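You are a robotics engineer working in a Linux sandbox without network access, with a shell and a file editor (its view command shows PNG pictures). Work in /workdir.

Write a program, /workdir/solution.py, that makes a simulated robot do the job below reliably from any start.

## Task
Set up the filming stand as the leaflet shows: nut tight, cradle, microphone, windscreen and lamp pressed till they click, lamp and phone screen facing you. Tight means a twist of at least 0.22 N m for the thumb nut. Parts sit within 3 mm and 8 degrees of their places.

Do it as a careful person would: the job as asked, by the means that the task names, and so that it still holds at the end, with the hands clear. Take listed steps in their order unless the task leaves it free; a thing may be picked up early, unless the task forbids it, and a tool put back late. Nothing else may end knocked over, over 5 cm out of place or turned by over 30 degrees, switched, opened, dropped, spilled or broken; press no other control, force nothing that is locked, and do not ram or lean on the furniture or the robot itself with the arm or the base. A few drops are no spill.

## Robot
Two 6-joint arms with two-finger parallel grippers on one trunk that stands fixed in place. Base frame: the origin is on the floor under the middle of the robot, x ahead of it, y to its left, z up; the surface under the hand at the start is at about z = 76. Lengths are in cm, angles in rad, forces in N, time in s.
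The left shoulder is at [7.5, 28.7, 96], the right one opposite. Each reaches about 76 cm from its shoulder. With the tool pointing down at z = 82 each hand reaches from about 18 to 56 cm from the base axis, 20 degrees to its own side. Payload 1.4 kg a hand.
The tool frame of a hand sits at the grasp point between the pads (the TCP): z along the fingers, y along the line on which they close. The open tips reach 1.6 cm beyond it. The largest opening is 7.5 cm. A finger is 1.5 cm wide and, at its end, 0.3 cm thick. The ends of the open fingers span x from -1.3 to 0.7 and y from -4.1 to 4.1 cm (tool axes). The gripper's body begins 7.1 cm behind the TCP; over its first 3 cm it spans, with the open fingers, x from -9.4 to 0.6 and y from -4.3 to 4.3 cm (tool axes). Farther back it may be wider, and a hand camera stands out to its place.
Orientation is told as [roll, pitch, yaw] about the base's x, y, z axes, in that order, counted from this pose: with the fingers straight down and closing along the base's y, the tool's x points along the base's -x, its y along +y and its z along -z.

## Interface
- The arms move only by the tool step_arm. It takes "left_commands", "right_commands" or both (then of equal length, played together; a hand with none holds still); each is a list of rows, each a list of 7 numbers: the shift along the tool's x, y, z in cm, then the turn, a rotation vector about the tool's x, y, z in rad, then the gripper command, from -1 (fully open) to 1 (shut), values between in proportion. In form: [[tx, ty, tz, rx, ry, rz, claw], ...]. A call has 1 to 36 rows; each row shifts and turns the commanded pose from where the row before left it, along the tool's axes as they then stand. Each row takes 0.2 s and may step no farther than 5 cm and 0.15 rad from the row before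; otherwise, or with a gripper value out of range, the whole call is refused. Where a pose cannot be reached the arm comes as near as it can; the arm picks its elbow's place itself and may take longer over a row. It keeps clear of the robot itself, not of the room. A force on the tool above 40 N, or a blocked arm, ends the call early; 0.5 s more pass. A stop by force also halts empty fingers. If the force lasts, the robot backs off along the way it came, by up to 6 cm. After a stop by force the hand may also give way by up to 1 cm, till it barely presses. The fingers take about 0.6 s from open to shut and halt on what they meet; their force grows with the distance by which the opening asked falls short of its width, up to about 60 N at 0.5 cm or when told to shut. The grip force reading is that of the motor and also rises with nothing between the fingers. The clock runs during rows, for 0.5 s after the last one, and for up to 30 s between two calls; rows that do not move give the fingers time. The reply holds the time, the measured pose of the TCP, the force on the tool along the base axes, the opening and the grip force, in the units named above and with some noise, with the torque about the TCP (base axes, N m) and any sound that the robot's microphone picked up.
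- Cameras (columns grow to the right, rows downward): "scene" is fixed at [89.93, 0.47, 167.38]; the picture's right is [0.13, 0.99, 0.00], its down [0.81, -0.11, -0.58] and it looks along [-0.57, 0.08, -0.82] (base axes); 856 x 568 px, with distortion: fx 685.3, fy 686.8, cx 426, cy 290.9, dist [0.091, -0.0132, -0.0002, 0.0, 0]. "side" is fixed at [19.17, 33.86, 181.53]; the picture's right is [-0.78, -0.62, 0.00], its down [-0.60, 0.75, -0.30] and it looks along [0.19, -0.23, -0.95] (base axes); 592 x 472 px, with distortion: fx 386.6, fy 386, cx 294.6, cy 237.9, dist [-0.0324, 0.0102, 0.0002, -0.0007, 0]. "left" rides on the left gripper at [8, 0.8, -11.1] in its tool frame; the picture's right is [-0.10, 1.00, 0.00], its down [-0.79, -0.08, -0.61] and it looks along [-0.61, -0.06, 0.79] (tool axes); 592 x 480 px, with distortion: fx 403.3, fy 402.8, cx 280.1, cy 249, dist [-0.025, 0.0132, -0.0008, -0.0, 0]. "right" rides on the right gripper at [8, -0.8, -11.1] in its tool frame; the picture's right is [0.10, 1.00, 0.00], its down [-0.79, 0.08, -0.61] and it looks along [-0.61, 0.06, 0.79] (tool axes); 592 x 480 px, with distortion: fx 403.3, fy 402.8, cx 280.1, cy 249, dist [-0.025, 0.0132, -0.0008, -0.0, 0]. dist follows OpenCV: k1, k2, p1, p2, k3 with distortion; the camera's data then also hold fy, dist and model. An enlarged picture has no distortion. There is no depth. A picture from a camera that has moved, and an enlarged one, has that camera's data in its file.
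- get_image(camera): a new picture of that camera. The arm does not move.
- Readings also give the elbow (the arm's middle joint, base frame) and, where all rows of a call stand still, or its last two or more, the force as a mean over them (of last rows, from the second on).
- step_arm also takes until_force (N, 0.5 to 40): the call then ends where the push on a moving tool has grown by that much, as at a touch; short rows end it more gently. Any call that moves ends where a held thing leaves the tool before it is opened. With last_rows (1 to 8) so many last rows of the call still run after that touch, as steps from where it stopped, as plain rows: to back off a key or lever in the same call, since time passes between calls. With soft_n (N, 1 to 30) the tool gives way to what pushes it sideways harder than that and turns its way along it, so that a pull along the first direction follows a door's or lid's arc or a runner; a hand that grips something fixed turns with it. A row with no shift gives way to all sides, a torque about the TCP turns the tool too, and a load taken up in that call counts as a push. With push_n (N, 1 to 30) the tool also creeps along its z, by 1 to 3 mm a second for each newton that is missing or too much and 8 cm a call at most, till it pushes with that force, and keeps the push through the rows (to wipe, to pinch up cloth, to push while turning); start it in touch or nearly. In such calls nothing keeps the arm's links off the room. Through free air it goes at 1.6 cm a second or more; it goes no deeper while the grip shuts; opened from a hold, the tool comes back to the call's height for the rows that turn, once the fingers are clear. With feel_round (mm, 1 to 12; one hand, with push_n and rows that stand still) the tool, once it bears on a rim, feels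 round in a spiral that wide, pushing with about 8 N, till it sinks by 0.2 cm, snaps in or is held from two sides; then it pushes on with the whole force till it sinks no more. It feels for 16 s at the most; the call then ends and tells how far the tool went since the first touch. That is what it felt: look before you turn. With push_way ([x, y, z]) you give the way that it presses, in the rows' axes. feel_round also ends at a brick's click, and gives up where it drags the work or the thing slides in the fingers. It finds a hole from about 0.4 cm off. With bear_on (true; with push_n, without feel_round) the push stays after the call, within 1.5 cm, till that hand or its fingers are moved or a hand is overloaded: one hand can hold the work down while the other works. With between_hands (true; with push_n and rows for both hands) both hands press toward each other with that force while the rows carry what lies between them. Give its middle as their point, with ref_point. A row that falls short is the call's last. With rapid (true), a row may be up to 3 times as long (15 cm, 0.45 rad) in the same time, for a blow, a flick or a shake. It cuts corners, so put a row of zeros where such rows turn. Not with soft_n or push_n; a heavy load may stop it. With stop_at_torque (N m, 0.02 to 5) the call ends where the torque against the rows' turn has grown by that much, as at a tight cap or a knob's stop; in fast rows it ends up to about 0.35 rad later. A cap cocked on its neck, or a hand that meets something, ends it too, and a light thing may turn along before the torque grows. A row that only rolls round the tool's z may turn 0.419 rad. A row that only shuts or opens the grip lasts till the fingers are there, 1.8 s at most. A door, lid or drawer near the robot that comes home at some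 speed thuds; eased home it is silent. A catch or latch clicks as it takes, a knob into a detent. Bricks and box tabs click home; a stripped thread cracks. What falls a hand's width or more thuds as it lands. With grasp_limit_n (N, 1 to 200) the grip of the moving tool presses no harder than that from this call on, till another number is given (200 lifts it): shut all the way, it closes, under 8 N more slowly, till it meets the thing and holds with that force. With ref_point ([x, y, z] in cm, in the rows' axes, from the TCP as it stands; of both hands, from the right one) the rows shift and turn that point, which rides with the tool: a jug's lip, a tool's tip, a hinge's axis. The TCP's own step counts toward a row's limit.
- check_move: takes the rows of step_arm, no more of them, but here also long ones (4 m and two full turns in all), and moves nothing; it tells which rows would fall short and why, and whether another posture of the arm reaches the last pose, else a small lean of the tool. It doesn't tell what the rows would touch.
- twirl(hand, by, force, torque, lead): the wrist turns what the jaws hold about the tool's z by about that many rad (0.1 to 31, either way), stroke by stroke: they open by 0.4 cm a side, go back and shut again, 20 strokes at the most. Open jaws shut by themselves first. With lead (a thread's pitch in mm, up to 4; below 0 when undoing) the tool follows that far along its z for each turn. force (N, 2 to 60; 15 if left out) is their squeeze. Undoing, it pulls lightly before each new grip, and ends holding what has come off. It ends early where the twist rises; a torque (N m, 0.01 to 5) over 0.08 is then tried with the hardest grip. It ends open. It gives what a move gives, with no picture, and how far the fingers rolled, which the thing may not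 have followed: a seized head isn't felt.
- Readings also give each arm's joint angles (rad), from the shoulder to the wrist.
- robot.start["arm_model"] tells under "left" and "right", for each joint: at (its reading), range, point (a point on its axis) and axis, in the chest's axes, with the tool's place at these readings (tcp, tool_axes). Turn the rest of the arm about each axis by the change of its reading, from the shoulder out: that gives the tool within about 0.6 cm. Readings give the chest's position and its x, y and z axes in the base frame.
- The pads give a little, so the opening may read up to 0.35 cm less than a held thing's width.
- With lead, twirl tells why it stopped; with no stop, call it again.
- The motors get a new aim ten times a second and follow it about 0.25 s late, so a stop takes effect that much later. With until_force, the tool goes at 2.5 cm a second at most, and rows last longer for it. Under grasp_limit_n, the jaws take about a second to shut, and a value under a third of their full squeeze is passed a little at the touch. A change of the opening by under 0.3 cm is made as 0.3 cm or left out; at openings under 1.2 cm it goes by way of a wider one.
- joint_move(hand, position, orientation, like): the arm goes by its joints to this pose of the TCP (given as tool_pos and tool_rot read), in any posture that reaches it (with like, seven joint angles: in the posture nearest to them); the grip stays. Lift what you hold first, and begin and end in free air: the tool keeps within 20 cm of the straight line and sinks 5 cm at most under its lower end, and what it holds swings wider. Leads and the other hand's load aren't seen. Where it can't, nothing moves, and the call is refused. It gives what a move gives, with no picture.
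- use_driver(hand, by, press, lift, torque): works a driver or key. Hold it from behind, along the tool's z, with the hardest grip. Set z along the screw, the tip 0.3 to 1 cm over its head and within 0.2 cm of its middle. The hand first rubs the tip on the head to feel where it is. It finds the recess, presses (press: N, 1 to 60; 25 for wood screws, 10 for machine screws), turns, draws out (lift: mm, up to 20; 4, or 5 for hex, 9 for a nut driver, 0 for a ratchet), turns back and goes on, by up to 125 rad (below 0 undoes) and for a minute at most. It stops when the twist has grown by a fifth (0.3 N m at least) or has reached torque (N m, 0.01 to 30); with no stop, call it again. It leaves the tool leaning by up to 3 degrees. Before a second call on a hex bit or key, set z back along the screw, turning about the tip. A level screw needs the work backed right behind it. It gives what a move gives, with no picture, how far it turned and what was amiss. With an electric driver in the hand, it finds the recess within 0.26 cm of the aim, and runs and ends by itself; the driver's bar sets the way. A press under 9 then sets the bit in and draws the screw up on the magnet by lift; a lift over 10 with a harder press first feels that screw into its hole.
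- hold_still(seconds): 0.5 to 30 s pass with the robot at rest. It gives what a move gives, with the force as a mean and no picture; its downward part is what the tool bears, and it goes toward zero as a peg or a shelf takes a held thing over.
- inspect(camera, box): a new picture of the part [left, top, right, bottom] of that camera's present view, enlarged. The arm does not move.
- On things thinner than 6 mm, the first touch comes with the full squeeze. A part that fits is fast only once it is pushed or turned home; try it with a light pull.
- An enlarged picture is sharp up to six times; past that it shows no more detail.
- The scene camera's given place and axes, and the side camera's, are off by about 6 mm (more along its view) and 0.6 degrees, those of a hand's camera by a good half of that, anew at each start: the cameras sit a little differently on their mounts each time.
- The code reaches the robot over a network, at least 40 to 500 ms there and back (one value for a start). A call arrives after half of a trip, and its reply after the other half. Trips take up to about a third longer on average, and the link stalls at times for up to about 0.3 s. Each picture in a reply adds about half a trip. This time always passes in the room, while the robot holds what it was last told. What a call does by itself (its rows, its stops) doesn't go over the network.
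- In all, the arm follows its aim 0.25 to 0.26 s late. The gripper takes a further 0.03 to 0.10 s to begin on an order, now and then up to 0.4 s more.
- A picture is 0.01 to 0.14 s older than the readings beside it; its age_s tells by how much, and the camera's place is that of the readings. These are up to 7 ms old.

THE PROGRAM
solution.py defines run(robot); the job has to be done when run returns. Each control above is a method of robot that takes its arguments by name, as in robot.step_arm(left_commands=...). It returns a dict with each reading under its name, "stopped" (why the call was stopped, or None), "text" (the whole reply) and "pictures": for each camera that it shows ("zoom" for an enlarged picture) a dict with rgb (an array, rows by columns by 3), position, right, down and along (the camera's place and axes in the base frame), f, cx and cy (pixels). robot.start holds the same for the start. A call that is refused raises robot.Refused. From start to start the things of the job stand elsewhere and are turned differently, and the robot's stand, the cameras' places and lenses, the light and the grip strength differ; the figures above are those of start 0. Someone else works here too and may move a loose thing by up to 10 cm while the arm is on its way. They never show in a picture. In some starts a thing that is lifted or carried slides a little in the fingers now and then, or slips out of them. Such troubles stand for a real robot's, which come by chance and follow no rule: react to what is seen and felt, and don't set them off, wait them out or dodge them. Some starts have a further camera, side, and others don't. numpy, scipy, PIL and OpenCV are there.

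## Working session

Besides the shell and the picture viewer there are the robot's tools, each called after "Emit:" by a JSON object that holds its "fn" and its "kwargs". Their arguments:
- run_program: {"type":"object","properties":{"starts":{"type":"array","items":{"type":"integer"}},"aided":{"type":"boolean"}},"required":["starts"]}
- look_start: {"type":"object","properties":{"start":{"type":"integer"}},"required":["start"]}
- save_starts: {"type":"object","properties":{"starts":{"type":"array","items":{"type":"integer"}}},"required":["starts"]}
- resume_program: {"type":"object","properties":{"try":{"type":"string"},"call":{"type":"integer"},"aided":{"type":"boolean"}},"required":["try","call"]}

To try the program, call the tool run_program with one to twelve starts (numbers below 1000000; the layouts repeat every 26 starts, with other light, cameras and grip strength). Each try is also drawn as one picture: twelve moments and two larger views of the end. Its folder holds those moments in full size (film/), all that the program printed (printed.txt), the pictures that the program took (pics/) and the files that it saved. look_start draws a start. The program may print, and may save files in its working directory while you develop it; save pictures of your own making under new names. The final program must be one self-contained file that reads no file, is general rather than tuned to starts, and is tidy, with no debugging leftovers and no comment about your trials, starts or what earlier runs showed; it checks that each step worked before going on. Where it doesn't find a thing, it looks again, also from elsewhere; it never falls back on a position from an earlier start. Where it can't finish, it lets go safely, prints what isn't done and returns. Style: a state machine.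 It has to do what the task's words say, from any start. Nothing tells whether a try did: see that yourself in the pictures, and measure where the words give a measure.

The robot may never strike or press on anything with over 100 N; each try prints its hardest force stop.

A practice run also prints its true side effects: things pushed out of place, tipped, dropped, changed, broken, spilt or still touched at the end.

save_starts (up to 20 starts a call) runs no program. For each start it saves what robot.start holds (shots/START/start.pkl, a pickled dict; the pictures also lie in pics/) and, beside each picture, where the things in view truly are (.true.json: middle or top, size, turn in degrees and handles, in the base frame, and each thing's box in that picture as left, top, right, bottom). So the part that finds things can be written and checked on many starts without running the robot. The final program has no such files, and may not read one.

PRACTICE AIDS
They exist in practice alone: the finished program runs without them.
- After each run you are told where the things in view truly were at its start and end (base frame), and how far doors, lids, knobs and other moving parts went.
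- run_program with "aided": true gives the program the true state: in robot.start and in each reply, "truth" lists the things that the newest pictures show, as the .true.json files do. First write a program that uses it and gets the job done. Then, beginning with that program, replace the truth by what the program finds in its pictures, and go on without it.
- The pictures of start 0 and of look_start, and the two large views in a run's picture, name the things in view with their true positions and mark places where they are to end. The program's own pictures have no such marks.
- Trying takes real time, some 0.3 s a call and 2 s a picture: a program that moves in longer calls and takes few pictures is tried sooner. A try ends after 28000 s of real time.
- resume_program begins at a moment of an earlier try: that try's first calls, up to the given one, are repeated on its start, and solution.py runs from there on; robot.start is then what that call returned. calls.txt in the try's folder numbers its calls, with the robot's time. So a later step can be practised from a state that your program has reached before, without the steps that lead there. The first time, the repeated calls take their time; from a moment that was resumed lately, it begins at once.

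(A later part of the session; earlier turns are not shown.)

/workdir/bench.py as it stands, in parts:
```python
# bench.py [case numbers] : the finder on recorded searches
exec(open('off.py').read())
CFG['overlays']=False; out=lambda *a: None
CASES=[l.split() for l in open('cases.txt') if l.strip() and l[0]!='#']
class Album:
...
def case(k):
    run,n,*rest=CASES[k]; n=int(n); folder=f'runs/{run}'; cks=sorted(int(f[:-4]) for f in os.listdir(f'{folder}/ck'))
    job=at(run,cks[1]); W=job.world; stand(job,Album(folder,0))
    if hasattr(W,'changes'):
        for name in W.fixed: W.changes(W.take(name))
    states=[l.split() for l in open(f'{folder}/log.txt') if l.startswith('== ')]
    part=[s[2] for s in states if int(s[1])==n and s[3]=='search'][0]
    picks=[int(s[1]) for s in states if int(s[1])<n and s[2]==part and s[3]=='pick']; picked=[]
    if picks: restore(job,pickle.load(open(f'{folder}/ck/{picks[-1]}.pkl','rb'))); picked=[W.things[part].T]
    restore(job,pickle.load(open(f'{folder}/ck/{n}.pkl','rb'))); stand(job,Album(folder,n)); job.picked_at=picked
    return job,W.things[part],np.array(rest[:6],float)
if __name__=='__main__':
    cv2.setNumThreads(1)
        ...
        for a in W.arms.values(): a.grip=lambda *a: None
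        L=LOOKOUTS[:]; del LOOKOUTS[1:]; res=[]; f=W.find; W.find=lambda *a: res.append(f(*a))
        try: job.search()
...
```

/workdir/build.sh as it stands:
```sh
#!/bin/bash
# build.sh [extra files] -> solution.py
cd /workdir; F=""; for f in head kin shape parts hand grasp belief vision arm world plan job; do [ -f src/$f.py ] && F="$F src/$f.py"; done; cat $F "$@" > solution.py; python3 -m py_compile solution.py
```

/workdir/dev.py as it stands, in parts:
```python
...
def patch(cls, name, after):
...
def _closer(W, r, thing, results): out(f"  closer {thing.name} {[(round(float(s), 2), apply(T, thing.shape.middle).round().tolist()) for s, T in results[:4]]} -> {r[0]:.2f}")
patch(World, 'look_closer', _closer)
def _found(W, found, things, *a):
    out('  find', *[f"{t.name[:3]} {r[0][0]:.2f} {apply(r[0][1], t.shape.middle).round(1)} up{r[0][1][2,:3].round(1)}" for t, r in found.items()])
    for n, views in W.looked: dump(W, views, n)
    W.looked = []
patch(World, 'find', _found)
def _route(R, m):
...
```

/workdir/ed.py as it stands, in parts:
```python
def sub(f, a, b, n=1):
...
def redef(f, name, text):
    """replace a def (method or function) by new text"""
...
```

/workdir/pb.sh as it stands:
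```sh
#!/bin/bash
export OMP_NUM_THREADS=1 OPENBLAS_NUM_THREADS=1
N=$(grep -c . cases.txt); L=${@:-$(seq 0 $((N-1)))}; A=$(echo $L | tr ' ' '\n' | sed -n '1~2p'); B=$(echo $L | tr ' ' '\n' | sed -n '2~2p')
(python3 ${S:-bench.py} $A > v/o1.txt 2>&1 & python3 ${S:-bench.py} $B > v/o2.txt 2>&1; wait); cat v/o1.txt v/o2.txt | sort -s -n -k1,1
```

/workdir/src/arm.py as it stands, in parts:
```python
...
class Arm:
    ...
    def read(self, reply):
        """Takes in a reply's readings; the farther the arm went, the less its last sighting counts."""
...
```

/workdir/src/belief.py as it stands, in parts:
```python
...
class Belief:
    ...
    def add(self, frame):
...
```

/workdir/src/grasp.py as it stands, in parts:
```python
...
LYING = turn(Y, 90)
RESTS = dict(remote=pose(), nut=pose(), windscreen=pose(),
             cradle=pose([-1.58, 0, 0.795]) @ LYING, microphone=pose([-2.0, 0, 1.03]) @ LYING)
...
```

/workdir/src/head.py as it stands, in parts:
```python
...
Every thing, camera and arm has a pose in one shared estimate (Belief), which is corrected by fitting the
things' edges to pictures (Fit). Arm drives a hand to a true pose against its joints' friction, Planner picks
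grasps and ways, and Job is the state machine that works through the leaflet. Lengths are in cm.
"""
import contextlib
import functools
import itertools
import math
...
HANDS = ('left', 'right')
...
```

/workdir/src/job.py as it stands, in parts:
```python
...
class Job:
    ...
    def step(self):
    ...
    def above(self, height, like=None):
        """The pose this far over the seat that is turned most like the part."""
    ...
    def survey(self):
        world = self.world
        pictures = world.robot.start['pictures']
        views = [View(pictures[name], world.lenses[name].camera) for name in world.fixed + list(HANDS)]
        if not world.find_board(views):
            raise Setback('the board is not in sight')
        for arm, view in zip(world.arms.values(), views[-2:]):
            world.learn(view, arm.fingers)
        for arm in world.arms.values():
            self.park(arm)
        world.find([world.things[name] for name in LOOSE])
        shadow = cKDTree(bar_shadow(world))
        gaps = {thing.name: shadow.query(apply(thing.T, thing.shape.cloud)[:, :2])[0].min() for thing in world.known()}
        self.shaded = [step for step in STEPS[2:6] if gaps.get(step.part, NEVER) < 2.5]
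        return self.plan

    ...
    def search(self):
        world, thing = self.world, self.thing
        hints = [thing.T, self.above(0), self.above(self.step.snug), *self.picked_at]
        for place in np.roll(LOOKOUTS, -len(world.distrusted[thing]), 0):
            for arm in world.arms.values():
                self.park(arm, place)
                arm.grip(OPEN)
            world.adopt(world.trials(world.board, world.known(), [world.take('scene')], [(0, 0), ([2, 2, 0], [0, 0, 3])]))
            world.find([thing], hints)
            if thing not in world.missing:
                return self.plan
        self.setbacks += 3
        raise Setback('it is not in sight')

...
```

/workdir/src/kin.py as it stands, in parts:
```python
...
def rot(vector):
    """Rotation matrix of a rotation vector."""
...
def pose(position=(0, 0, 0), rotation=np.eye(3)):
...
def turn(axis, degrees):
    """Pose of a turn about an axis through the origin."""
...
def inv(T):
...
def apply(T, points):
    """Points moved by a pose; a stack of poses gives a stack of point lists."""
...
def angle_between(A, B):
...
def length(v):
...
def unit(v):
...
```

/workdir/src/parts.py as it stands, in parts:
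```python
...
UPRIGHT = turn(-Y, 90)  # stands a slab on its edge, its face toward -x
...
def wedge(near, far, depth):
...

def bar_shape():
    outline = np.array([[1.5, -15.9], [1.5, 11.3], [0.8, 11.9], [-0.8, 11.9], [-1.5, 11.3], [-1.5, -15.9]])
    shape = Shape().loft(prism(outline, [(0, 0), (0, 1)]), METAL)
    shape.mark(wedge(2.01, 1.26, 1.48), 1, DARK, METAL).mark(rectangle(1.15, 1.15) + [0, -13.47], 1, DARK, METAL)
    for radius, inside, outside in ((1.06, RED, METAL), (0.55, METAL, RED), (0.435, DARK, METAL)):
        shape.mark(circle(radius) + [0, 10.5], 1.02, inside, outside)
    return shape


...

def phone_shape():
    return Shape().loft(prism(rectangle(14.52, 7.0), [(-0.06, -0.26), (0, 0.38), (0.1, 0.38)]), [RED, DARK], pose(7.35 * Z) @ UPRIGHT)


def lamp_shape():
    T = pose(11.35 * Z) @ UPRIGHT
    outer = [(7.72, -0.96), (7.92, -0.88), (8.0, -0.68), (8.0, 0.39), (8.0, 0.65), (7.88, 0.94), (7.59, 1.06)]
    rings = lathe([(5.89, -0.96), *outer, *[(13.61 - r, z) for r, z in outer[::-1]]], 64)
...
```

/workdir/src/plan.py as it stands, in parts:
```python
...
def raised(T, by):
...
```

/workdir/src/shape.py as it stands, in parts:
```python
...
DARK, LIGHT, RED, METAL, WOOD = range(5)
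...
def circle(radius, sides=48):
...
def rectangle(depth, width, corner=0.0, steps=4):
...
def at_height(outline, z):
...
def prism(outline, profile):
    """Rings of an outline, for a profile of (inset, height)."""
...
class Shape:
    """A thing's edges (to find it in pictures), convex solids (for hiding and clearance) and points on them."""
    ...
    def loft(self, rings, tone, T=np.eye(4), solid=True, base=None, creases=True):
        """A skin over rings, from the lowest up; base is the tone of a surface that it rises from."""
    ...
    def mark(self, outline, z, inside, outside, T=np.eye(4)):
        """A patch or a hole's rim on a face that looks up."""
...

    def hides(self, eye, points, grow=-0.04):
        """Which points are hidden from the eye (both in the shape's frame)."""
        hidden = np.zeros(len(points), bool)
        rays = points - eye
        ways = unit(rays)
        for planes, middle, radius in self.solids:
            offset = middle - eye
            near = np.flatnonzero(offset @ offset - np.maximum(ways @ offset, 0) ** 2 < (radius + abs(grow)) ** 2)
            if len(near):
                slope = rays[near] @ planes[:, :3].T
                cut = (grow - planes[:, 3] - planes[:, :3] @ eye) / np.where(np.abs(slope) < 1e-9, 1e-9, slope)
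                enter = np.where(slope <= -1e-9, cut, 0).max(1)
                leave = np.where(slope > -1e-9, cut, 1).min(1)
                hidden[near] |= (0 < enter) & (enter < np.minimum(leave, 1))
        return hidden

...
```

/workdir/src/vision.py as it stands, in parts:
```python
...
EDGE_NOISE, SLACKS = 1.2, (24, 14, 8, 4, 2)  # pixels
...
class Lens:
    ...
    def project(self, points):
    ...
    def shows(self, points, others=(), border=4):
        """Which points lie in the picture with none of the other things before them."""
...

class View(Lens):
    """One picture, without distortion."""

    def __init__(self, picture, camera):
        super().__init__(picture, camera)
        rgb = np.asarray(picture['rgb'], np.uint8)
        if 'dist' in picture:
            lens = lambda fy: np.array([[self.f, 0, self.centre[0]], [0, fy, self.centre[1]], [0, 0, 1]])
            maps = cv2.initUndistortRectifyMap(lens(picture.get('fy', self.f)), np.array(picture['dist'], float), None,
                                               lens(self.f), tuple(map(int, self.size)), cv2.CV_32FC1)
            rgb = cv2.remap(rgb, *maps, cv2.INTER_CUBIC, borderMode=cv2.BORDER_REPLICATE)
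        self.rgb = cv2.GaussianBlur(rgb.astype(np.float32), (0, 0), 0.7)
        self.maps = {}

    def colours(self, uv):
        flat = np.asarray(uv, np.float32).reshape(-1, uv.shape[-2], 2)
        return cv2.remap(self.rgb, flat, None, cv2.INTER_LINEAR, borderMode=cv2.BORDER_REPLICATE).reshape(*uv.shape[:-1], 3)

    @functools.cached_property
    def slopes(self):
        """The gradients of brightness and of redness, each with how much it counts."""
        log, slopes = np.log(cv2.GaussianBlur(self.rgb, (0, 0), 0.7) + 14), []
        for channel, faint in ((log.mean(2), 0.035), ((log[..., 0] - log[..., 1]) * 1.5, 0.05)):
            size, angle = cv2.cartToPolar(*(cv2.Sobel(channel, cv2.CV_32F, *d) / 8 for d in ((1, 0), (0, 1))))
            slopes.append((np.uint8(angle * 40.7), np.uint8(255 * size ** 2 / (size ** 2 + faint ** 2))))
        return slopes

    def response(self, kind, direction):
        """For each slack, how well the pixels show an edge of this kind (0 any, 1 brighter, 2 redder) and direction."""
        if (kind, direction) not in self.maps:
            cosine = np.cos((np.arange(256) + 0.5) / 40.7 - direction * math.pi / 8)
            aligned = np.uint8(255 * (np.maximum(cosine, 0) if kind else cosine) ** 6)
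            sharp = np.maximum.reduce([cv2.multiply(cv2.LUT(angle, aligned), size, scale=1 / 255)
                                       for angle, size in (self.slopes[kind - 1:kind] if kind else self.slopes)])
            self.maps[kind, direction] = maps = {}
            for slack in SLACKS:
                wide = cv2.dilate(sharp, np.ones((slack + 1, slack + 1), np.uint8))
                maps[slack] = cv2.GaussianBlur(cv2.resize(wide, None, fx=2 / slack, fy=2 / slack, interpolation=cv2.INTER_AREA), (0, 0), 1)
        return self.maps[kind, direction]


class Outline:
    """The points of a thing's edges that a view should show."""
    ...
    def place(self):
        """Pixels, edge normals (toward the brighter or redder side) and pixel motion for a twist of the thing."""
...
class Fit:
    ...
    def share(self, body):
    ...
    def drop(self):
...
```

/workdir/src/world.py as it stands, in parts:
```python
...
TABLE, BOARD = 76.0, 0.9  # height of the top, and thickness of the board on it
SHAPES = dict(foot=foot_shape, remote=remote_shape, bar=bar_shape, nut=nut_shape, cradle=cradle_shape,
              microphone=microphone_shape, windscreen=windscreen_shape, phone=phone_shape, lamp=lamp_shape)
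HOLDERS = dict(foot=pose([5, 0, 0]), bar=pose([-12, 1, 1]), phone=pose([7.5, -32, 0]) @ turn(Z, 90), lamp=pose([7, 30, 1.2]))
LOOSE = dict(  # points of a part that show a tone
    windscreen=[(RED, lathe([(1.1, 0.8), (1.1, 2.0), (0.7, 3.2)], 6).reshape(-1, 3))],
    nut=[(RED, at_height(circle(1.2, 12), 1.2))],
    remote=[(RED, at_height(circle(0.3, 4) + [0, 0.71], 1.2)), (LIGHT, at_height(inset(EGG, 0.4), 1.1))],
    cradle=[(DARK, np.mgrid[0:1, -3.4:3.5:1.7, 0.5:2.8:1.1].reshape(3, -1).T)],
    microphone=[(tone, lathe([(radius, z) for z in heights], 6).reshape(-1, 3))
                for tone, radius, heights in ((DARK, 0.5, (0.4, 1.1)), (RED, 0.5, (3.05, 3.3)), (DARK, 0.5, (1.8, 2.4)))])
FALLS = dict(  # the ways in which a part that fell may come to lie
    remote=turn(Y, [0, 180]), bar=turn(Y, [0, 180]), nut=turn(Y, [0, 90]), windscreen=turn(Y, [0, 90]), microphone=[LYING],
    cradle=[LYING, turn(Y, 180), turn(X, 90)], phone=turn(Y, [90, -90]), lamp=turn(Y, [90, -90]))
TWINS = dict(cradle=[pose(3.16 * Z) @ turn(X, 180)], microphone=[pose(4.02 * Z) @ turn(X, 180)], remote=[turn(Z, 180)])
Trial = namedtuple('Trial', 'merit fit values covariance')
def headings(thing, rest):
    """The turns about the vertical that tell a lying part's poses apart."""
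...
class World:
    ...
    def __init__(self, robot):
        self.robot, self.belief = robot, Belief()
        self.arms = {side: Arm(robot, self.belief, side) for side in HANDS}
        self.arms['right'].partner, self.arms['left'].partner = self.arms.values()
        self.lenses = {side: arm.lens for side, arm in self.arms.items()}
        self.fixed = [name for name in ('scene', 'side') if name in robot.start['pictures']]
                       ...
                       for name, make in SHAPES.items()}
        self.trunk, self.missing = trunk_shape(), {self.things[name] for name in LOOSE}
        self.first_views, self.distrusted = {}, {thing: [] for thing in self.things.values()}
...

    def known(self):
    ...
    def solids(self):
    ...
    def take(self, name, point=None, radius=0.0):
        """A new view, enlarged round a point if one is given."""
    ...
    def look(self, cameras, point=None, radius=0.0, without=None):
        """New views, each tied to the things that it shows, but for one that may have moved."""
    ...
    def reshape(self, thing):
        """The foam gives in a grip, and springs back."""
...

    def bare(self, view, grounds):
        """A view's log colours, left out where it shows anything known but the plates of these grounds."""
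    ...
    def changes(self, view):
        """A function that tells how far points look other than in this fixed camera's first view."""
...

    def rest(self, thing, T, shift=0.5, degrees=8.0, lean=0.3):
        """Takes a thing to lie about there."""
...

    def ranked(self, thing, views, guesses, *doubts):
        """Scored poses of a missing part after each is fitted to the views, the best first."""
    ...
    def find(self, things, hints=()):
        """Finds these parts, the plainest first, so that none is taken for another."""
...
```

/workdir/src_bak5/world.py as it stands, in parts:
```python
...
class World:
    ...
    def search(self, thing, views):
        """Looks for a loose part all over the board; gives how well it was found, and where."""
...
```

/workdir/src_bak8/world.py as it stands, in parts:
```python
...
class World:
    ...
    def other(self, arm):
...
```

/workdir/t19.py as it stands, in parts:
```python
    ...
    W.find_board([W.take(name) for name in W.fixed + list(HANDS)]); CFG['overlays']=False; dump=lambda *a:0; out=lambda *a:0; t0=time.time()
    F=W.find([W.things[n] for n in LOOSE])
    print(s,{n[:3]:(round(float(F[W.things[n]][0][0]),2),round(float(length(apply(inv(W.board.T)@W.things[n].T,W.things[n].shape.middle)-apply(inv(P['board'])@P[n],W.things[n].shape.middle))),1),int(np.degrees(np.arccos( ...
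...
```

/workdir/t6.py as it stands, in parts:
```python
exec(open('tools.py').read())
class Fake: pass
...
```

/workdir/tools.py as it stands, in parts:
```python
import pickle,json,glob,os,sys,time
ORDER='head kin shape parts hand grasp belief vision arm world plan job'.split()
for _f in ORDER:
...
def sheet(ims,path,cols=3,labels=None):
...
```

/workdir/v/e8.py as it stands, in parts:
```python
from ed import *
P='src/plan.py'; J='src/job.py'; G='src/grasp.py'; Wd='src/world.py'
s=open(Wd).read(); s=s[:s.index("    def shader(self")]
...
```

View /workdir/v/m.png

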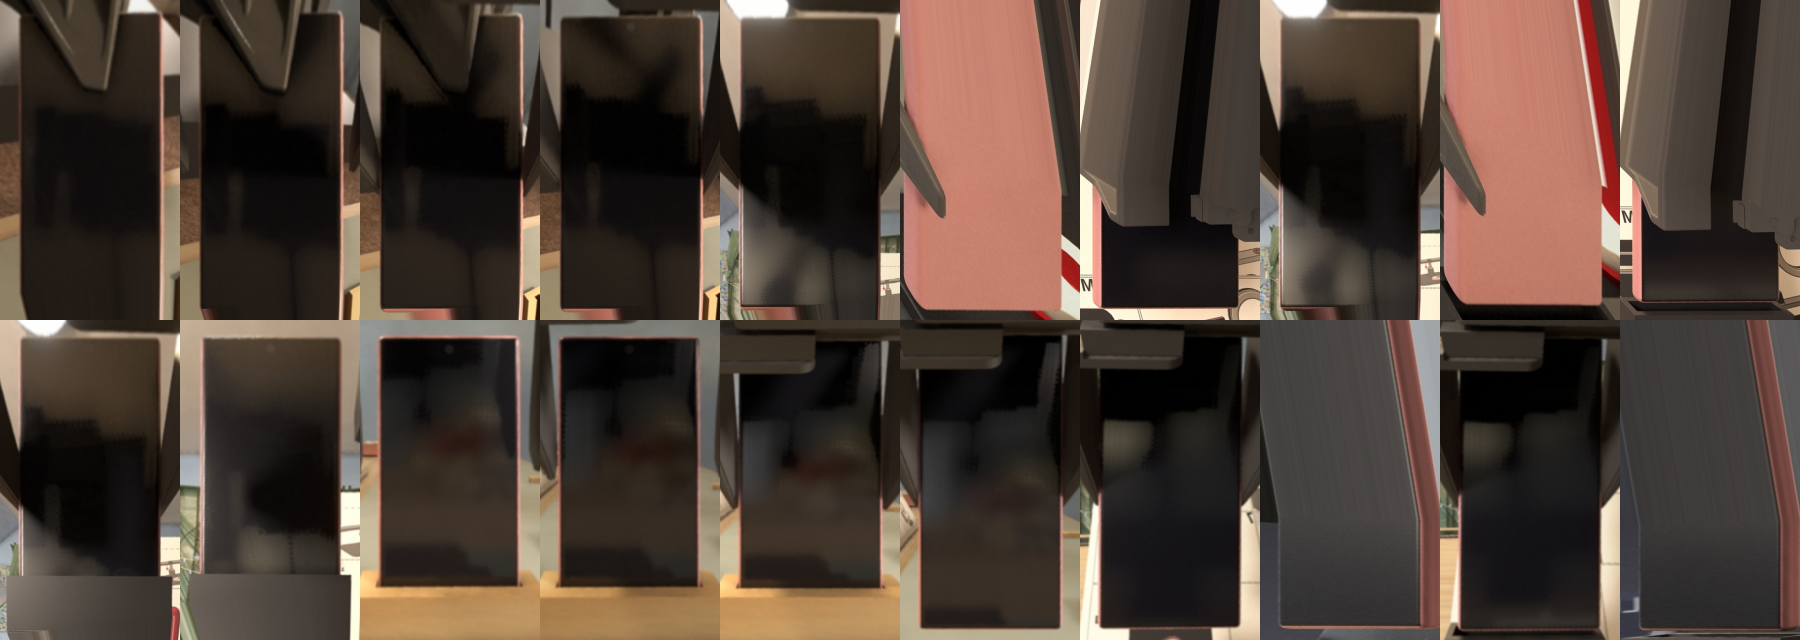

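```bash
cd /workdir && cat > v/e1.py <<'E'
exec(open('ed.py').read())
s=open('src/world.py').read()
a=s.index("    def bare(self"); rest=s[a:]
keep=rest[rest.index("    def rest(self"):rest.index("    def ranked(self")].rstrip()+'\n'
s=s[:a]+keep
loose=s[s.index("LOOSE = dict("):s.index("FALLS = dict(")]
s=s.replace(s[s.index("LOOSE = dict("):s.index("TWINS = dict(")],'').replace("for name in LOOSE}","for name in RESTS}")
open('src/world.py','w').write(s)
open('src/search.py','w').write('''

# ---------------------------------------------------------------- finding loose and fallen parts

'''+loose+'''FALLS = dict(  # the ways in which a part that fell may come to lie, but for turning it over
    remote=[pose()], bar=[pose(), LYING], nut=[pose(), LYING], windscreen=[pose(), LYING], microphone=[LYING],
    cradle=[LYING, turn(Y, 180), turn(X, 90)], phone=[LYING], lamp=[LYING])


def mean_seen(values, unseen=0.0):
    """The mean over views (first axis) and points (last axis), drawn toward a value where little is seen."""
    weight = 0.4 * np.shape(values)[-1]
    return (np.nansum(values, (0, -1)) + unseen * weight) / (np.isfinite(values).sum((0, -1)) + weight)


class Remainder:
    """What a view shows besides the things that are known."""

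    def __init__(self, world, view):
        self.view, self.board, foot = view, world.board, world.things['foot']
        free = view.free_of(world.solids(), (world.board, world.room, foot))
        logs = np.where(free[..., None], np.log(np.maximum(view.rgb, 0) + 14), np.nan)
        change = logs - world.first_views.setdefault(view.camera, logs)
        change = length(change - np.nanmedian(change, (0, 1)))[..., None]
        self.change = change / (change + 0.3) if view.camera.name in world.fixed else np.nan * change
        self.logs = np.where(view.free_of([foot])[..., None], logs, np.nan)
        cells = np.mgrid[-16:16.1:2, -42:42.1:2, 0:1].reshape(3, -1).T
        self.backdrop = self.sample(self.logs, cells)
        seen = np.isfinite(self.backdrop[:, 0])
        if seen.sum() >= 12:
            self.backdrop = np.median(self.backdrop[seen][cKDTree(cells[seen]).query(cells, min(45, seen.sum()))[1]], 1)
        for plate in (world.board, foot):
            u, v = Outline(view, plate, (), 2.0).place().uv.round().astype(int).T
            free[v, u] = 0
        self.free = cv2.erode(free, np.ones((5, 5), np.uint8))

    def sample(self, image, points):
        """An image's values at points in the board's frame."""
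        uv = self.view.project(apply(self.board.T, points))[0].round().astype(int)
        inside = ((uv >= 0) & (uv < self.view.size)).all(-1, keepdims=True)
        u, v = np.moveaxis(uv * inside, -1, 0)
        return np.where(inside, image[v, u], np.nan)

    def shade(self, points, tone):
        """How far points show a tone against the bare board."""
        cell = np.clip((points[..., :2] + [17, 43]) // 2, 0, [16, 42]).astype(int) @ [43, 1]
        r, g, b = np.moveaxis(self.sample(self.logs, points) - self.backdrop[cell], -1, 0)
        return np.clip({RED: (r - g - 0.15) / 0.25, DARK: (-g - 0.15) / 0.45 - np.maximum(r - g - 0.2, 0) / 0.2,
                        LIGHT: np.minimum((b - 0.04) / 0.14, (b - r + 0.04) / 0.06)}[tone], 0, 1)

    @functools.cached_property
    def edges(self):
        """For each slack and direction, how well the pixels show an edge that no known thing accounts for."""
        view, edges = copy.copy(self.view), {}
        view.maps, view.slopes = {}, [(angle, size * self.free) for angle, size in self.view.slopes]
        for slack in SLACKS:
            maps = np.array([view.response(0, direction)[slack] for direction in range(8)]) / np.float32(255)
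            hidden = 1 - cv2.resize(np.float32(self.free), maps.shape[:0:-1], interpolation=cv2.INTER_AREA)
            edges[slack] = np.maximum(maps - 0.5 * maps.min(0), 0.15 * hidden)
        return edges

    def contours(self, shape, poses, slack):
        """How well those edges bear out a shape's contour at each of these poses."""
        points, tangents, normals = shape.samples
        eyes = apply(inv(poses), self.view.camera.position)
        left, right = (eyes @ normals[:, k].T > (normals[:, k] * points).sum(1) for k in (0, 1))
        n, k = np.nonzero(left != right)
        uv, ahead = (self.view.project(apply(poses[n], p[k, None])[:, 0])[0] for p in (points, points + 0.1 * tangents))
        direction = np.round(-np.arctan2(*(ahead - uv).T) * 8 / math.pi).astype(int) % 8
        maps, (u, v) = self.edges[slack], ((uv + 0.5) / (slack // 2)).astype(int).T
        inside = (u >= 0) & (v >= 0) & (u < maps.shape[2]) & (v < maps.shape[1])
        shown = np.where(inside, maps[direction, v * inside, u * inside], 0.15)
        return np.bincount(n, shown, len(poses)) / (np.bincount(n, None, len(poses)) + 2)


class Search:
    """One search with all cameras. A trail is the poses that a lost part last had, first to last."""

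    def __init__(self, world, things, trail=(), hints=()):
        self.world, self.trail, self.hints = world, np.array(trail), [(0.4, T) for T in (*trail, *hints)]
        world.missing.update(things)
        self.things, self.views = things, world.look(world.lenses)

    def on_board(self, T, points):
        return apply(inv(self.world.board.T) @ T, points)

    def spots(self, thing):
        """Scored poses of a part that lies on the free board as it was laid out, by its tones and what is round it."""
        def mean(points, tone):
            return mean_seen([remainder.shade(points, tone) for remainder in self.remainders])

        rest, marks, places = RESTS[thing.name], LOOSE[thing.name], np.mgrid[-18:18.1:0.6, -43.8:44:0.6, 0:1].reshape(3, -1).T
        taken = np.vstack([self.on_board(other.T, other.shape.cloud) for other in self.world.known()])
        places = places[cKDTree(taken[(taken[:, 2] > 0.3) & (taken[:, 2] < 3.5), :2]).query(places[:, :2])[0] > 1.6]
        rings = at_height(circle(0.4, 4), 1.1), at_height(circle(3.5, 8), 0.3)
        inner, outer = (mean(places[:, None] + ring, marks[0][0]) for ring in rings)
        poses = (pose(places[np.argsort(0.6 * outer - inner)[:500], None]) @ headings(thing, rest) @ rest).reshape(-1, 4, 4)
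        body = apply(rest, thing.shape.cloud)[:, :2]
        rim = body[np.argmax(body @ circle(1, 16).T, 0)] + circle(1.3, 16)
        scores = np.mean([mean(apply(poses, points), tone) for tone, points in marks], 0)
        scores -= 0.6 * mean(apply(poses @ inv(rest), at_height(rim, 0.3)), marks[-1][0])
        middles, chosen = apply(poses, thing.shape.cloud.mean(0)), []
        while len(chosen) < 6 and scores.max() > (0.55 * chosen[0][0] if chosen else 0.1):
            best = scores.argmax()
            chosen.append((scores[best], self.world.board.T @ poses[best]))
            scores[(length(middles - middles[best]) < 2.5) & (angle_between(poses, poses[best]) < 100)] = 0
        return chosen

    def likelihood(self, thing, poses):
        """How well poses of a lost part agree with its trail, the table and what has changed in the fixed views."""
        if not len(self.trail):
            return 1.0
        core = np.vstack([c.mean(0) + share * (c - c.mean(0)) for c in thing.shape.corners for share in (0.3, 0.8)])
        core, middles = self.on_board(poses, core[::len(core) // 30 | 1]), self.on_board(poses, thing.shape.middle)
        changed = mean_seen([remainder.sample(remainder.change, core)[..., 0] for remainder in self.remainders], 0.35)
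        off = cKDTree(np.linspace(*self.on_board(self.trail, thing.shape.middle)[[0, -1], :2])).query(middles[..., :2])[0]
        borne = (middles[..., 0] > -18.5) & (core[..., 2].min(-1) > -BOARD - 0.4)
        return np.minimum(0.45 + 1.5 * changed, 1) * (0.5 + 0.5 * borne) * np.maximum(1 - (off / 50) ** 2, 0.7)

    def tumbles(self, thing, count=12000):
        """Scored poses in which a part may have come to lie, from a random search that narrows step by step."""
        rng, shape, heights = np.random.default_rng(0), thing.shape, np.full((240, 160), -BOARD, np.float32)
        cell = lambda points: np.clip((points[..., :2] + [30, 60]) * 2, 0, [159, 239]).astype(np.int32)
        lows = [self.on_board(other.T, corners) for other in self.world.known() for corners in other.shape.corners]
        for corners in sorted((c for c in lows if c[:, 2].max() < 2.5), key=lambda c: c[:, 2].max()):
            cv2.fillConvexPoly(heights, cv2.convexHull(cell(corners)), float(corners[:, 2].max()))
        middles = rng.choice(np.linspace(*apply(self.trail, shape.middle)[[0, -1]]), count)
        middles += rng.normal(0, rng.choice([3, 6, 10, 20], (count, 1)), (count, 3))
        turns = (turn(Z, rng.uniform(0, 360, count)) @ rng.choice(FALLS[thing.name], count))[:, :3, :3]
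        turns = rot(rng.normal(0, rng.choice([0, 0.3], (count, 1)) * (1 - Z))) @ turns
        levers = np.maximum(np.hypot(np.roll(shape.half, 1), np.roll(shape.half, 2)), 2.5)
        for slack in (24, 14, 14, 8, 8, 4):
            poses = pose(middles, turns) @ pose(-shape.middle)
            cloud = self.on_board(poses, shape.cloud[::len(shape.cloud) // 80 | 1])
            poses = raised(poses, (heights.T[tuple(np.moveaxis(cell(cloud), -1, 0))] - cloud[..., 2]).max(1))
            scores = np.mean([remainder.contours(shape, poses, slack) for remainder in self.remainders], 0)
            middles, left, kept = apply(poses, shape.middle), scores * self.likelihood(thing, poses), []
            while len(kept) < 3 * slack and left.max() > 0:
                kept.append(left.argmax())
                apart = length(middles - middles[kept[-1]])
                left *= np.where(apart < 4, 0.97, 1) * ((apart > 2) | (angle_between(poses, poses[kept[-1]]) > 25))
            parents = np.repeat(kept, 3000 // len(kept))
            steps = rng.normal(0, rng.uniform(0, slack / 10, len(parents)) * np.r_[0, np.diff(parents) == 0], (6, len(parents))).T
            middles, turns = middles[parents] + steps[:, :3], turns[parents] @ rot(steps[:, 3:] / levers)
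        return list(zip(scores[kept], poses[kept]))

    def ranked(self, thing, views, guesses, *doubts):
        """Scored poses of a missing part after each is fitted to the views, the best first."""
        world, results = self.world, [(0.0, thing.T)]
        for score, T in guesses:
            world.rest(thing, T, *doubts)
            fit = world.fit(views, [thing], 1)
            again = any(length(D[:3, 3] - thing.position) < 1.5 and angle_between(D, thing.T) < 25 for D in world.distrusted[thing])
            results.append((fit.share(thing) * min(1.0, 0.4 + score) * self.likelihood(thing, thing.T) * (1 - 0.2 * again), thing.T))
            fit.drop()
        world.missing.add(thing)
        return sorted(results, key=lambda result: -result[0])

    def first_look(self, thing):
        self.remainders = [Remainder(self.world, view) for view in self.views]
        guesses = (self.spots(thing) if thing.name in LOOSE else []) + (self.tumbles(thing) if len(self.trail) else [])
        return self.ranked(thing, self.views, self.hints + guesses)

    def look_closer(self, thing, results):
        """Tries the likeliest poses of a part again, also turned, leaning and overturned, on enlarged views of their places."""
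        world, middle, found = self.world, pose(thing.shape.middle), [(0.0, thing.T)]
        while results and results[0][0] > 0.1 and len(found) < 4 and max(score for score, _ in found) < min(0.7, 2.2 * results[0][0]):
            point = (results[0][1] @ middle)[:3, 3]
            here = [length((T @ middle)[:3, 3] - point) < 4 for _, T in results]
            poses = [T for (_, T), near in zip(results[1:], here[1:]) if near][:7]
            poses += list(pose(point) @ headings(thing, results[0][1])[::2] @ pose(-point) @ results[0][1])
            results = [result for result, near in zip(results, here) if not near]
            cameras = [name for name, lens in world.lenses.items() if lens.shows(point[None] + Z, world.solids())[0]]
            views = world.look(cameras, point, length(thing.shape.half) + 3)
            flat = self.ranked(thing, views, [(1, T) for T in poses], 1.2, 14.0, 4.0)
            leans = pose(point) @ turn(at_height(circle(1, 6), 0), 22) @ pose(-point) if flat[0][0] < 0.65 else ()
            score, T = self.ranked(thing, views, [(1, lean @ T) for _, T in flat[:3] for lean in leans], 0.5, 8.0, 6.0)[0]
            alike = (T if score > flat[0][0] + 0.06 else flat[0][1]) @ middle @ thing.shape.look_alikes() @ inv(middle)
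            found += [max(self.ranked(thing, views, [(1, T) for T in alike], 0.5, 4.0, 6.0),
                          key=lambda result: result[0] - sum(angle_between(T, result[1]) for T in self.trail) / 6000)]
        return max(found, key=lambda result: result[0])

    def run(self):
        """Finds the parts, the plainest first, so that none is taken for another."""
        world, found = self.world, {thing: self.first_look(thing) for thing in self.things}
        for thing in sorted(self.things, key=lambda thing: -found[thing][0][0]):
            score, T = found[thing][0]
            if any(score < 0.55 or length(T[:3, 3] - other.position) < 5 for other in self.things if other not in world.missing):
                found[thing] = self.first_look(thing)
            if found[thing][0][0] < 0.55 or len(self.trail):
                found[thing] = [self.look_closer(thing, found[thing])]
            (score, T), world.votes[thing] = found[thing][0], 0.0
            if score > 0.4:
                world.rest(thing, T, 0.3, 4.0, 1.0)
        return found
''')
sub('shape',"    def hides(self, eye",'''    @functools.cached_property
    def samples(self):
        """Points of its edges, with tangents and faces' normals: so many that some fifty lie on a contour."""
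        spans = self.ends[:, 1] - self.ends[:, 0]
        total, front = np.r_[0, np.cumsum(length(spans))], self.normals @ np.random.default_rng(0).normal(size=(3, 20)) > 0
        marks = np.arange(0.01, total[-1], (length(spans) @ (front[:, 0] != front[:, 1])).mean() / 48)
        k = np.searchsorted(total, marks) - 1
        return self.ends[k, 0] + unit(spans[k]) * (marks - total[k])[:, None], unit(spans[k]), self.normals[k]

    def look_alikes(self):
        """The turns by right angles after which it fills about the same space."""
        turns = Rotation.create_group('O').as_matrix()
        return pose(rotation=turns[(np.abs(np.abs(turns) @ self.half - self.half) < 1.1).all(1)])

    def hides(self, eye''')
sub('head','import contextlib\n','import contextlib\nimport copy\n')
sub('head','Planner picks','Route picks')
sub('job',"world.find([world.things[name] for name in LOOSE])","Search(world, [world.things[name] for name in LOOSE]).run()")
sub('job',"        hints = [thing.T, self.above(0), self.above(self.step.snug), *self.picked_at]\n","        trail, hints = [*self.picked_at, thing.T], [self.above(0), self.above(self.step.snug)]\n")
sub('job',"world.find([thing], hints)","Search(world, [thing], trail, hints).run()")
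sub('build.sh','world plan job','world plan search job'); sub('tools.py','world plan job','world plan search job')
sub('dev.py',"patch(World, 'look_closer', _closer)","patch(Search, 'look_closer', _closer)")
sub('dev.py',"def _found(W, found, things, *a):\n","def _found(S, found):\n    W = S.world\n")
sub('dev.py',"patch(World, 'find', _found)","patch(Search, 'run', _found)")
sub('bench.py',"""    if hasattr(W,'changes'):
        for name in W.fixed: W.changes(W.take(name))""","    for name in W.fixed: Remainder(W,W.take(name))")
sub('bench.py',"f=W.find; W.find=lambda *a: res.append(f(*a))","Search.run=lambda S: res.append(_run(S))")
sub('bench.py',"if __name__","_run=Search.run\nif __name__")
sub('t19.py',"W.find([W.things[n] for n in LOOSE])","Search(W,[W.things[n] for n in LOOSE]).run()")
sub('cases.txt',"49.5 -34 79.3 1 0 -0.2","51.4 -34.1 79.2 1 0 -0.3")
sub('cases.txt',"49.5 -24 78 1 0 -0.2","49.4 -25.4 77.8 1 0 -0.25")
E
python3 v/e1.py; time ./pb.sh
```

```text
Traceback (most recent call last):
  File "/workdir/bench.py", line 47, in <module>
    job,thing,want=case(k); W=job.world; t=time.process_time(); last=thing.T
                   ~~~~^^^
  File "/workdir/bench.py", line 35, in case
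    for name in W.fixed: Remainder(W,W.take(name))
                         ~~~~~~~~~^^^^^^^^^^^^^^^^
  File "src/search.py", line 28, in __init__
    free = view.free_of(world.solids(), (world.board, world.room, foot))
           ^^^^^^^^^^^^
AttributeError: 'View' object has no attribute 'free_of'
Traceback (most recent call last):
  File "/workdir/bench.py", line 47, in <module>
    job,thing,want=case(k); W=job.world; t=time.process_time(); last=thing.T
                   ~~~~^^^
  File "/workdir/bench.py", line 35, in case
    for name in W.fixed: Remainder(W,W.take(name))
                         ~~~~~~~~~^^^^^^^^^^^^^^^^
  File "src/search.py", line 28, in __init__
    free = view.free_of(world.solids(), (world.board, world.room, foot))
           ^^^^^^^^^^^^
AttributeError: 'View' object has no attribute 'free_of'
real	0m0.634s
user	0m1.094s
sys	0m0.109s
```

```bash
cd /workdir && cat > v/e2.py <<'E'
exec(open('ed.py').read())
sub('vision','''

class View(Lens):''','''
    def free_of(self, bodies, grounds=()):
        """Which pixels show none of these bodies, or only the plates of those that are grounds."""
        free = np.ones(self.size[::-1], np.uint8)
        for body in bodies:
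            for corners in body.shape.corners[body in grounds:]:
                uv, depth = self.project(apply(body.T, corners))
                if depth.min() > 1:
                    cv2.fillConvexPoly(free, cv2.convexHull(np.clip(uv, -9000, 9000).astype(np.int32)), 0)
        return free


class View(Lens):''')
s=open('src/search.py').read()
a=s.index("        logs = np.where(free"); b=s.index("        seen = np.isfinite(self.backdrop")
s=s[:a]+'''        self.logs = np.where(free[..., None], np.log(np.maximum(view.rgb, 0) + 14), np.nan)
        self.change = self.logs - world.first_views.get(view.camera.name, np.nan)
        if view.camera.name in world.first_views:
            self.change = 1 - 0.3 / (0.3 + length(self.change - np.nanmedian(self.change, (0, 1)))[..., None])
        cells = np.mgrid[-16:16.1:2, -42:42.1:2, 0:1].reshape(3, -1).T
        self.bare = np.where(view.free_of([foot])[..., None], self.logs, np.nan)
        self.backdrop = self.sample(self.bare, cells)
'''+s[b:]
s=s.replace("self.sample(self.logs, points) - self.backdrop","self.sample(self.bare, points) - self.backdrop")
s=s.replace("""                world.rest(thing, T, 0.3, 4.0, 1.0)
""","""                world.rest(thing, T, 0.3, 4.0, 1.0)
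        for view in self.views[len(HANDS):]:
            world.first_views.setdefault(view.camera.name, Remainder(world, view).logs)
""")
open('src/search.py','w').write(s)
sub('bench.py',"Remainder(W,W.take(name))","W.first_views[name]=Remainder(W,W.take(name)).logs")
E
python3 v/e2.py; time ./pb.sh
```

```text
0 031_start12 106 nut ok  0.78 [ 52.4 -17.5  77.4] [-0.  0.  1.] z [ 0. -0.  1.] from [ 44. -20.  77.] 7deg 15s
1 031_start15 294 cradl ok  0.63 [ 33.3 -27.3  77.4] [-1.  0.  0.] z [-0.4  0.9  0. ] from [ 33. -27.  80.] 1deg 17s
2 031_start15 340 cradl ok  0.73 [ 49.5 -14.5  77.3] [-1.  0.  0.] z [-0.  1.  0.] from [50. -6. 88.] 63deg 15s
3 031_start17 824 lamp BAD 0.65 [62.  27.6 77.6] [-1.  0.  0.] z [-0.6 -0.8  0. ] from [55. 40. 87.] 144deg 16s
4 031_start17 957 lamp ok  0.63 [65.  44.7 77.6] [-1.   0.1 -0.1] z [ 0.6  0.8 -0.1] from [55. 40. 87.] 106deg 16s
5 031_start21 298 cradl ok  0.77 [ 40.6 -25.5  77.3] [-1. -0.  0.] z [-1.   0.1  0. ] from [ 43. -16.  77.] 1deg 14s
6 031_start9 873 lamp ok  0.67 [52.2  6.5 95.3] [-0. -0.  1.] z [0. 0. 1.] from [ 54.   7. 117.] 23deg 15s
7 033_start18 46 remot ok  0.87 [ 35.5 -21.2  77.8] [-0.  0.  1.] z [ 0. -0.  1.] from [ 36. -19.  88.] 4deg 13s
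8 033_start18 159 nut ok  0.80 [ 36.3 -16.1  77.7] [0. 0. 1.] z [ 0. -0.  1.] from [ 31. -13.  78.] 39deg 12s
9 033_start20 79 bar ok  0.75 [30.4 -1.4 78. ] [-0. -0.  1.] z [0. 0. 1.] from [31. -1. 81.] 2deg 14s
10 033_start23 312 cradl ok  0.62 [31.4 -7.5 77.3] [-1. -0. -0.] z [ 1. -0. -0.] from [32. -7. 83.] 8deg 16s
11 033_start29 288 cradl ok  0.52 [ 42.9 -40.8  77.4] [-1. -0. -0.] z [ 1.   0.1 -0. ] from [ 41. -37.  87.] 1deg 15s
12 033_start35 603 lamp ok  0.66 [52.6  6.7 95.4] [-0. -0.  1.] z [0. 0. 1.] from [ 55.   6. 110.] 14deg 15s
13 034_start0 19 winds ok  0.84 [33.5 38.3 78.8] [-0.  0.  1.] z [ 0. -0.  1.] from [34. 38. 83.] 18deg 10s
14 034_start0 69 micro ok  0.71 [44.2 27.7 77.8] [-1. -0. -0.] z [-0.4  0.9 -0. ] from [44. 27. 82.] 2deg 14s
15 034_start0 122 bar BAD 0.86 [34.8  7.4 77.9] [-0.5 -0.   0.9] z [0.5 0.  0.9] from [39.  6. 87.] 28deg 12s
16 034_start0 285 phone ok  0.53 [ 50.4 -22.3  84. ] [-0.  0.  1.] z [0. 0. 1.] from [ 51. -17.  90.] 36deg 13s
17 034_start10 68 micro ok  0.61 [48.4 26.2 77.8] [-1.   0.1 -0. ] z [-0. -1. -0.] from [43. 20. 78.] 86deg 35s
18 034_start10 265 bar ok  0.80 [39.   0.4 77.6] [ 0.1 -0.1  1. ] z [-0.1  0.   1. ] from [39.  2. 94.] 49deg 14s
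19 034_start10 373 phone ok  0.51 [ 60.4 -32.1  83.7] [-0.  0.  1.] z [0. 0. 1.] from [55. -8. 96.] 53deg 13s
20 034_start18 72 micro ok  0.68 [35.7 23.8 77.8] [-1. -0. -0.] z [ 0.5 -0.8 -0. ] from [32. 24. 87.] 17deg 13s
21 034_start18 146 bar ok  0.72 [25.1 -0.8 78.3] [-0.  0.  1.] z [ 0. -0.  1.] from [29.  0. 86.] 1deg 11s
22 034_start3 69 micro ok  0.70 [47.1 18.9 78.1] [-0.7  0.7 -0. ] z [-0.  1. -0.] from [49. 14. 90.] 99deg 15s
23 034_start3 95 micro ok  0.54 [53.3 14.1 78.1] [-0.7 -0.7  0. ] z [0.8 0.5 0. ] from [47. 19. 78.] 74deg 16s
24 034_start3 175 bar ok  0.81 [33.7 -2.  78. ] [-0.5  0.   0.9] z [0.5 0.  0.9] from [38. -4. 87.] 28deg 13s
25 034_start3 344 phone BAD 0.31 [ 51.5 -34.1  78.8] [ 1.   0.  -0.3] z [ 0.  -1.  -0.3] from [ 50. -25.  93.] 118deg 27s
26 034_start7 25 winds ok  0.56 [40.6 33.9 78.8] [-0.  0.  1.] z [ 0. -0.  1.] from [41. 34. 88.] 37deg 15s
27 034_start7 135 bar ok  0.74 [36.7  3.3 78.3] [ 0. -0.  1.] z [-0.  0.  1.] from [40.  2. 85.] 4deg 15s
28 034_start7 211 phone ok  0.51 [ 55.4 -27.3  84.2] [-0.  0.  1.] z [0. 0. 1.] from [ 56. -27.  91.] 3deg 14s
29 034_start8 12 winds ok  0.53 [29.4 37.2 78.5] [-0. -0.  1.] z [0. 0. 1.] from [27. 45. 79.] 26deg 12s
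30 034_start8 99 micro ok  0.56 [43.  36.9 77.6] [-0.3 -0.9 -0. ] z [-0.1 -1.  -0. ] from [44. 37. 82.] 70deg 18s
31 034_start8 155 bar BAD 0.60 [31.  13.2 78.3] [ 0.1  0.  -1. ] z [-0.1  0.  -1. ] from [35. 12. 85.] 170deg 23s
32 034_start8 258 phone BAD 0.35 [ 49.1 -22.4  79.1] [-0.9 -0.3  0.2] z [-0.1  1.   0.2] from [ 49. -18.  92.] 74deg 24s
33 031_start9 933 lamp BAD 0.19 [47.4 11.8 83. ] [0.6 0.4 0.7] z [ 0.5 -0.5  0.7] from [ 40.  -5. 106.] 97deg 31s
real	5m3.606s
user	9m13.226s
sys	0m6.850s
```

```bash
cd /workdir && sed -i 's/034_start0 122 .*/034_start0 122 34.8 7.4 77.9 -0.5 0 0.87/; s/031_start9 933.*/034_start0 175 34.8 7.4 78.4 -1 0 0/' cases.txt && cat > v/t.py <<'E'
exec(open('bench.py').read().split("if __name__")[0])
job,thing,want=case(25); W=job.world
S=Search(W,[thing],[*job.picked_at,thing.T]); r=_run(S); T=r[thing][0][1]; ims=[]
for v in W.look(W.lenses,apply(T,thing.shape.middle),11):
    z,y=np.mgrid[15.5:-0.5:-1/40,-4.5:4.5:1/40]; p=np.stack([0*z+0.26,y,z],-1)
    ims.append(np.uint8(np.clip(v.colours(v.project(apply(T,p))[0]),0,255))[:,:,::-1])
sheet(ims,'v/m.png',4)
E
python3 v/t.py
```

```text
(no output)
```

View /workdir/v/m.png

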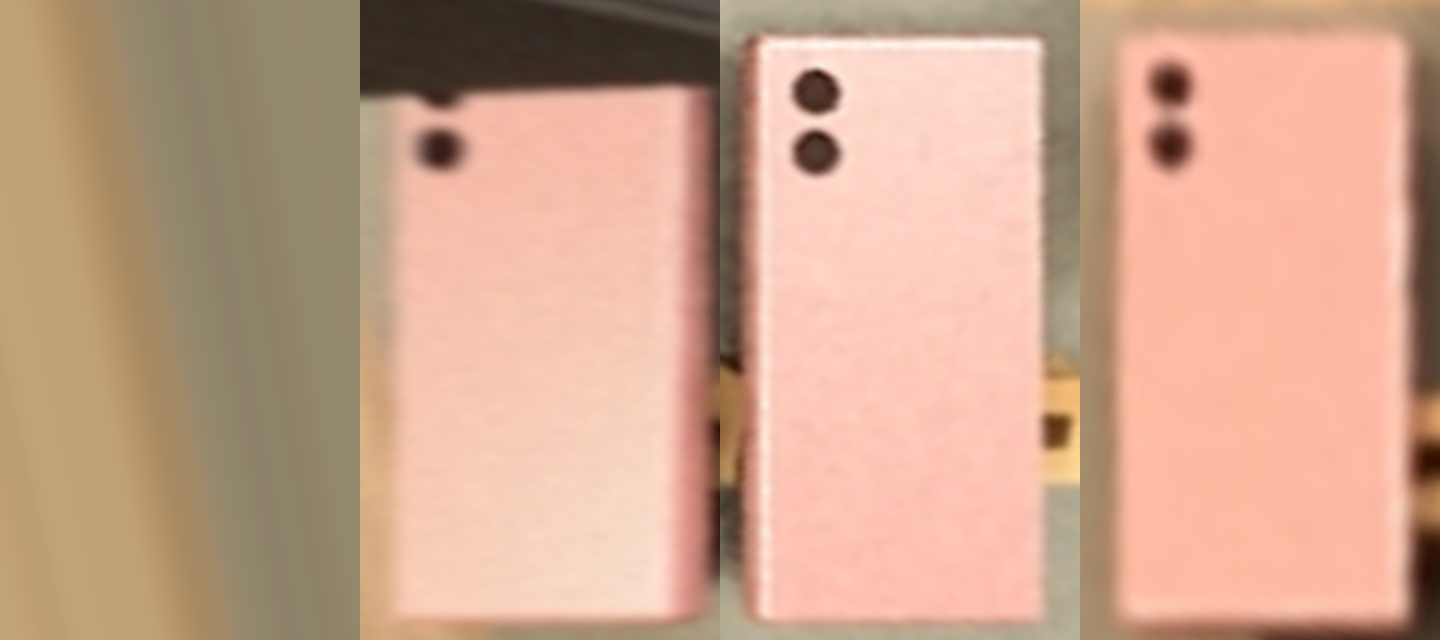

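```bash
cd /workdir && cat > v/e3.py <<'E'
exec(open('ed.py').read())
redef('parts','phone_shape','''def phone_shape():
    T, rings = pose(7.35 * Z) @ UPRIGHT, prism(rectangle(14.52, 7.0), [(0.08, -0.38), (-0.06, -0.26), (0, 0.38), (0.1, 0.38)])
    shape = Shape().loft(rings, [METAL, RED, DARK], T)
    for up in (4.45, 5.95):
        shape.mark(circle(0.58) + [up, 2.2], 0.4, DARK, METAL, T @ turn(X, 180))
    return shape
''')
redef('parts','bar_shape','''def bar_shape():
    outline = np.array([[1.5, -15.9], [1.5, 11.3], [0.8, 11.9], [-0.8, 11.9], [-1.5, 11.3], [-1.5, -15.9]])
    shape = Shape().loft(prism(outline, [(0, 0), (0, 1)]), METAL)
    for z, T, key in ((1, pose(), wedge(2.01, 1.26, 1.48)), (0, turn(Y, 180), wedge(1.26, 2.01, 1.48))):
        for hole in (key, rectangle(1.15, 1.15) + [0, -13.47], circle(0.435) + [0, 10.5]):
            shape.mark(hole, z, DARK, METAL, T)
    return shape.mark(circle(1.06) + [0, 10.5], 1.02, RED, METAL).mark(circle(0.55) + [0, 10.5], 1.02, METAL, RED)
''')
sub('search',"point = (results[0][1] @ middle)[:3, 3]\n            here = [length((T @ middle)[:3, 3] - point) < 4 for _, T in results]",
 "points = apply(np.array([T for _, T in results]), thing.shape.cloud.mean(0))\n            point, here = points[0], length(points - points[0]) < 4")
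E
python3 v/e3.py; python3 - <<'E'
exec(open('/workdir/tools.py').read())
s=phone_shape(); print(s.ends[-60:-48,0].mean(0), s.ends[-48:,0].mean(0), s.normals[-1], lamp_shape().cloud.mean(0), lamp_shape().middle)
E
time ./pb.sh 3 4 15 16 19 25 28 31 32 33 9 21
```

```text
[ 0.4  -1.81 12.14] [ 0.4 -2.2 13.3] [[ 1. -0. -0.]
 [ 1. -0. -0.]] [-0.02  0.   10.21] [0.   0.   9.68]
3 031_start17 824 lamp ok  0.64 [62.5 27.  77.6] [-1.  0.  0.] z [-0.9 -0.4  0. ] from [55. 40. 87.] 164deg 19s
4 031_start17 957 lamp ok  0.60 [65.4 44.5 77.5] [-1.   0.1 -0. ] z [ 0.4  0.9 -0. ] from [55. 40. 87.] 112deg 17s
9 033_start20 79 bar ok  0.75 [30.4 -1.4 78. ] [-0. -0.  1.] z [0. 0. 1.] from [31. -1. 81.] 2deg 12s
15 034_start0 122 bar ok  0.86 [34.8  7.4 77.9] [-0.5 -0.   0.9] z [0.5 0.  0.9] from [39.  6. 87.] 28deg 12s
16 034_start0 285 phone ok  0.47 [ 50.4 -22.3  84. ] [-0.  0.  1.] z [0. 0. 1.] from [ 51. -17.  90.] 36deg 12s
19 034_start10 373 phone ok  0.41 [ 60.4 -32.1  84.1] [-0.  0.  1.] z [0. 0. 1.] from [55. -8. 96.] 54deg 19s
21 034_start18 146 bar ok  0.72 [25.1 -0.8 78.3] [-0.  0.  1.] z [ 0. -0.  1.] from [29.  0. 86.] 1deg 11s
25 034_start3 344 phone ok  0.43 [ 51.5 -34.   78.9] [ 1.   0.  -0.3] z [ 0.  -1.  -0.3] from [ 50. -25.  93.] 118deg 27s
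28 034_start7 211 phone ok  0.46 [ 55.4 -27.3  84.1] [-0.  0.  1.] z [0. 0. 1.] from [ 56. -27.  91.] 3deg 14s
31 034_start8 155 bar BAD 0.55 [31.  13.2 78.2] [0.5 0.  0.9] z [-0.5  0.   0.9] from [35. 12. 85.] 26deg 16s
32 034_start8 258 phone ok  0.44 [ 49.4 -25.5  77.6] [ 1.  -0.  -0.2] z [ 0.1 -1.  -0.2] from [ 49. -18.  92.] 106deg 22s
33 034_start0 175 bar ok  0.73 [35.3  7.2 78.2] [-1. -0. -0.] z [ 1.  0. -0.] from [35.  8. 77.] 65deg 15s
real	1m42.027s
user	3m18.186s
sys	0m2.455s
```

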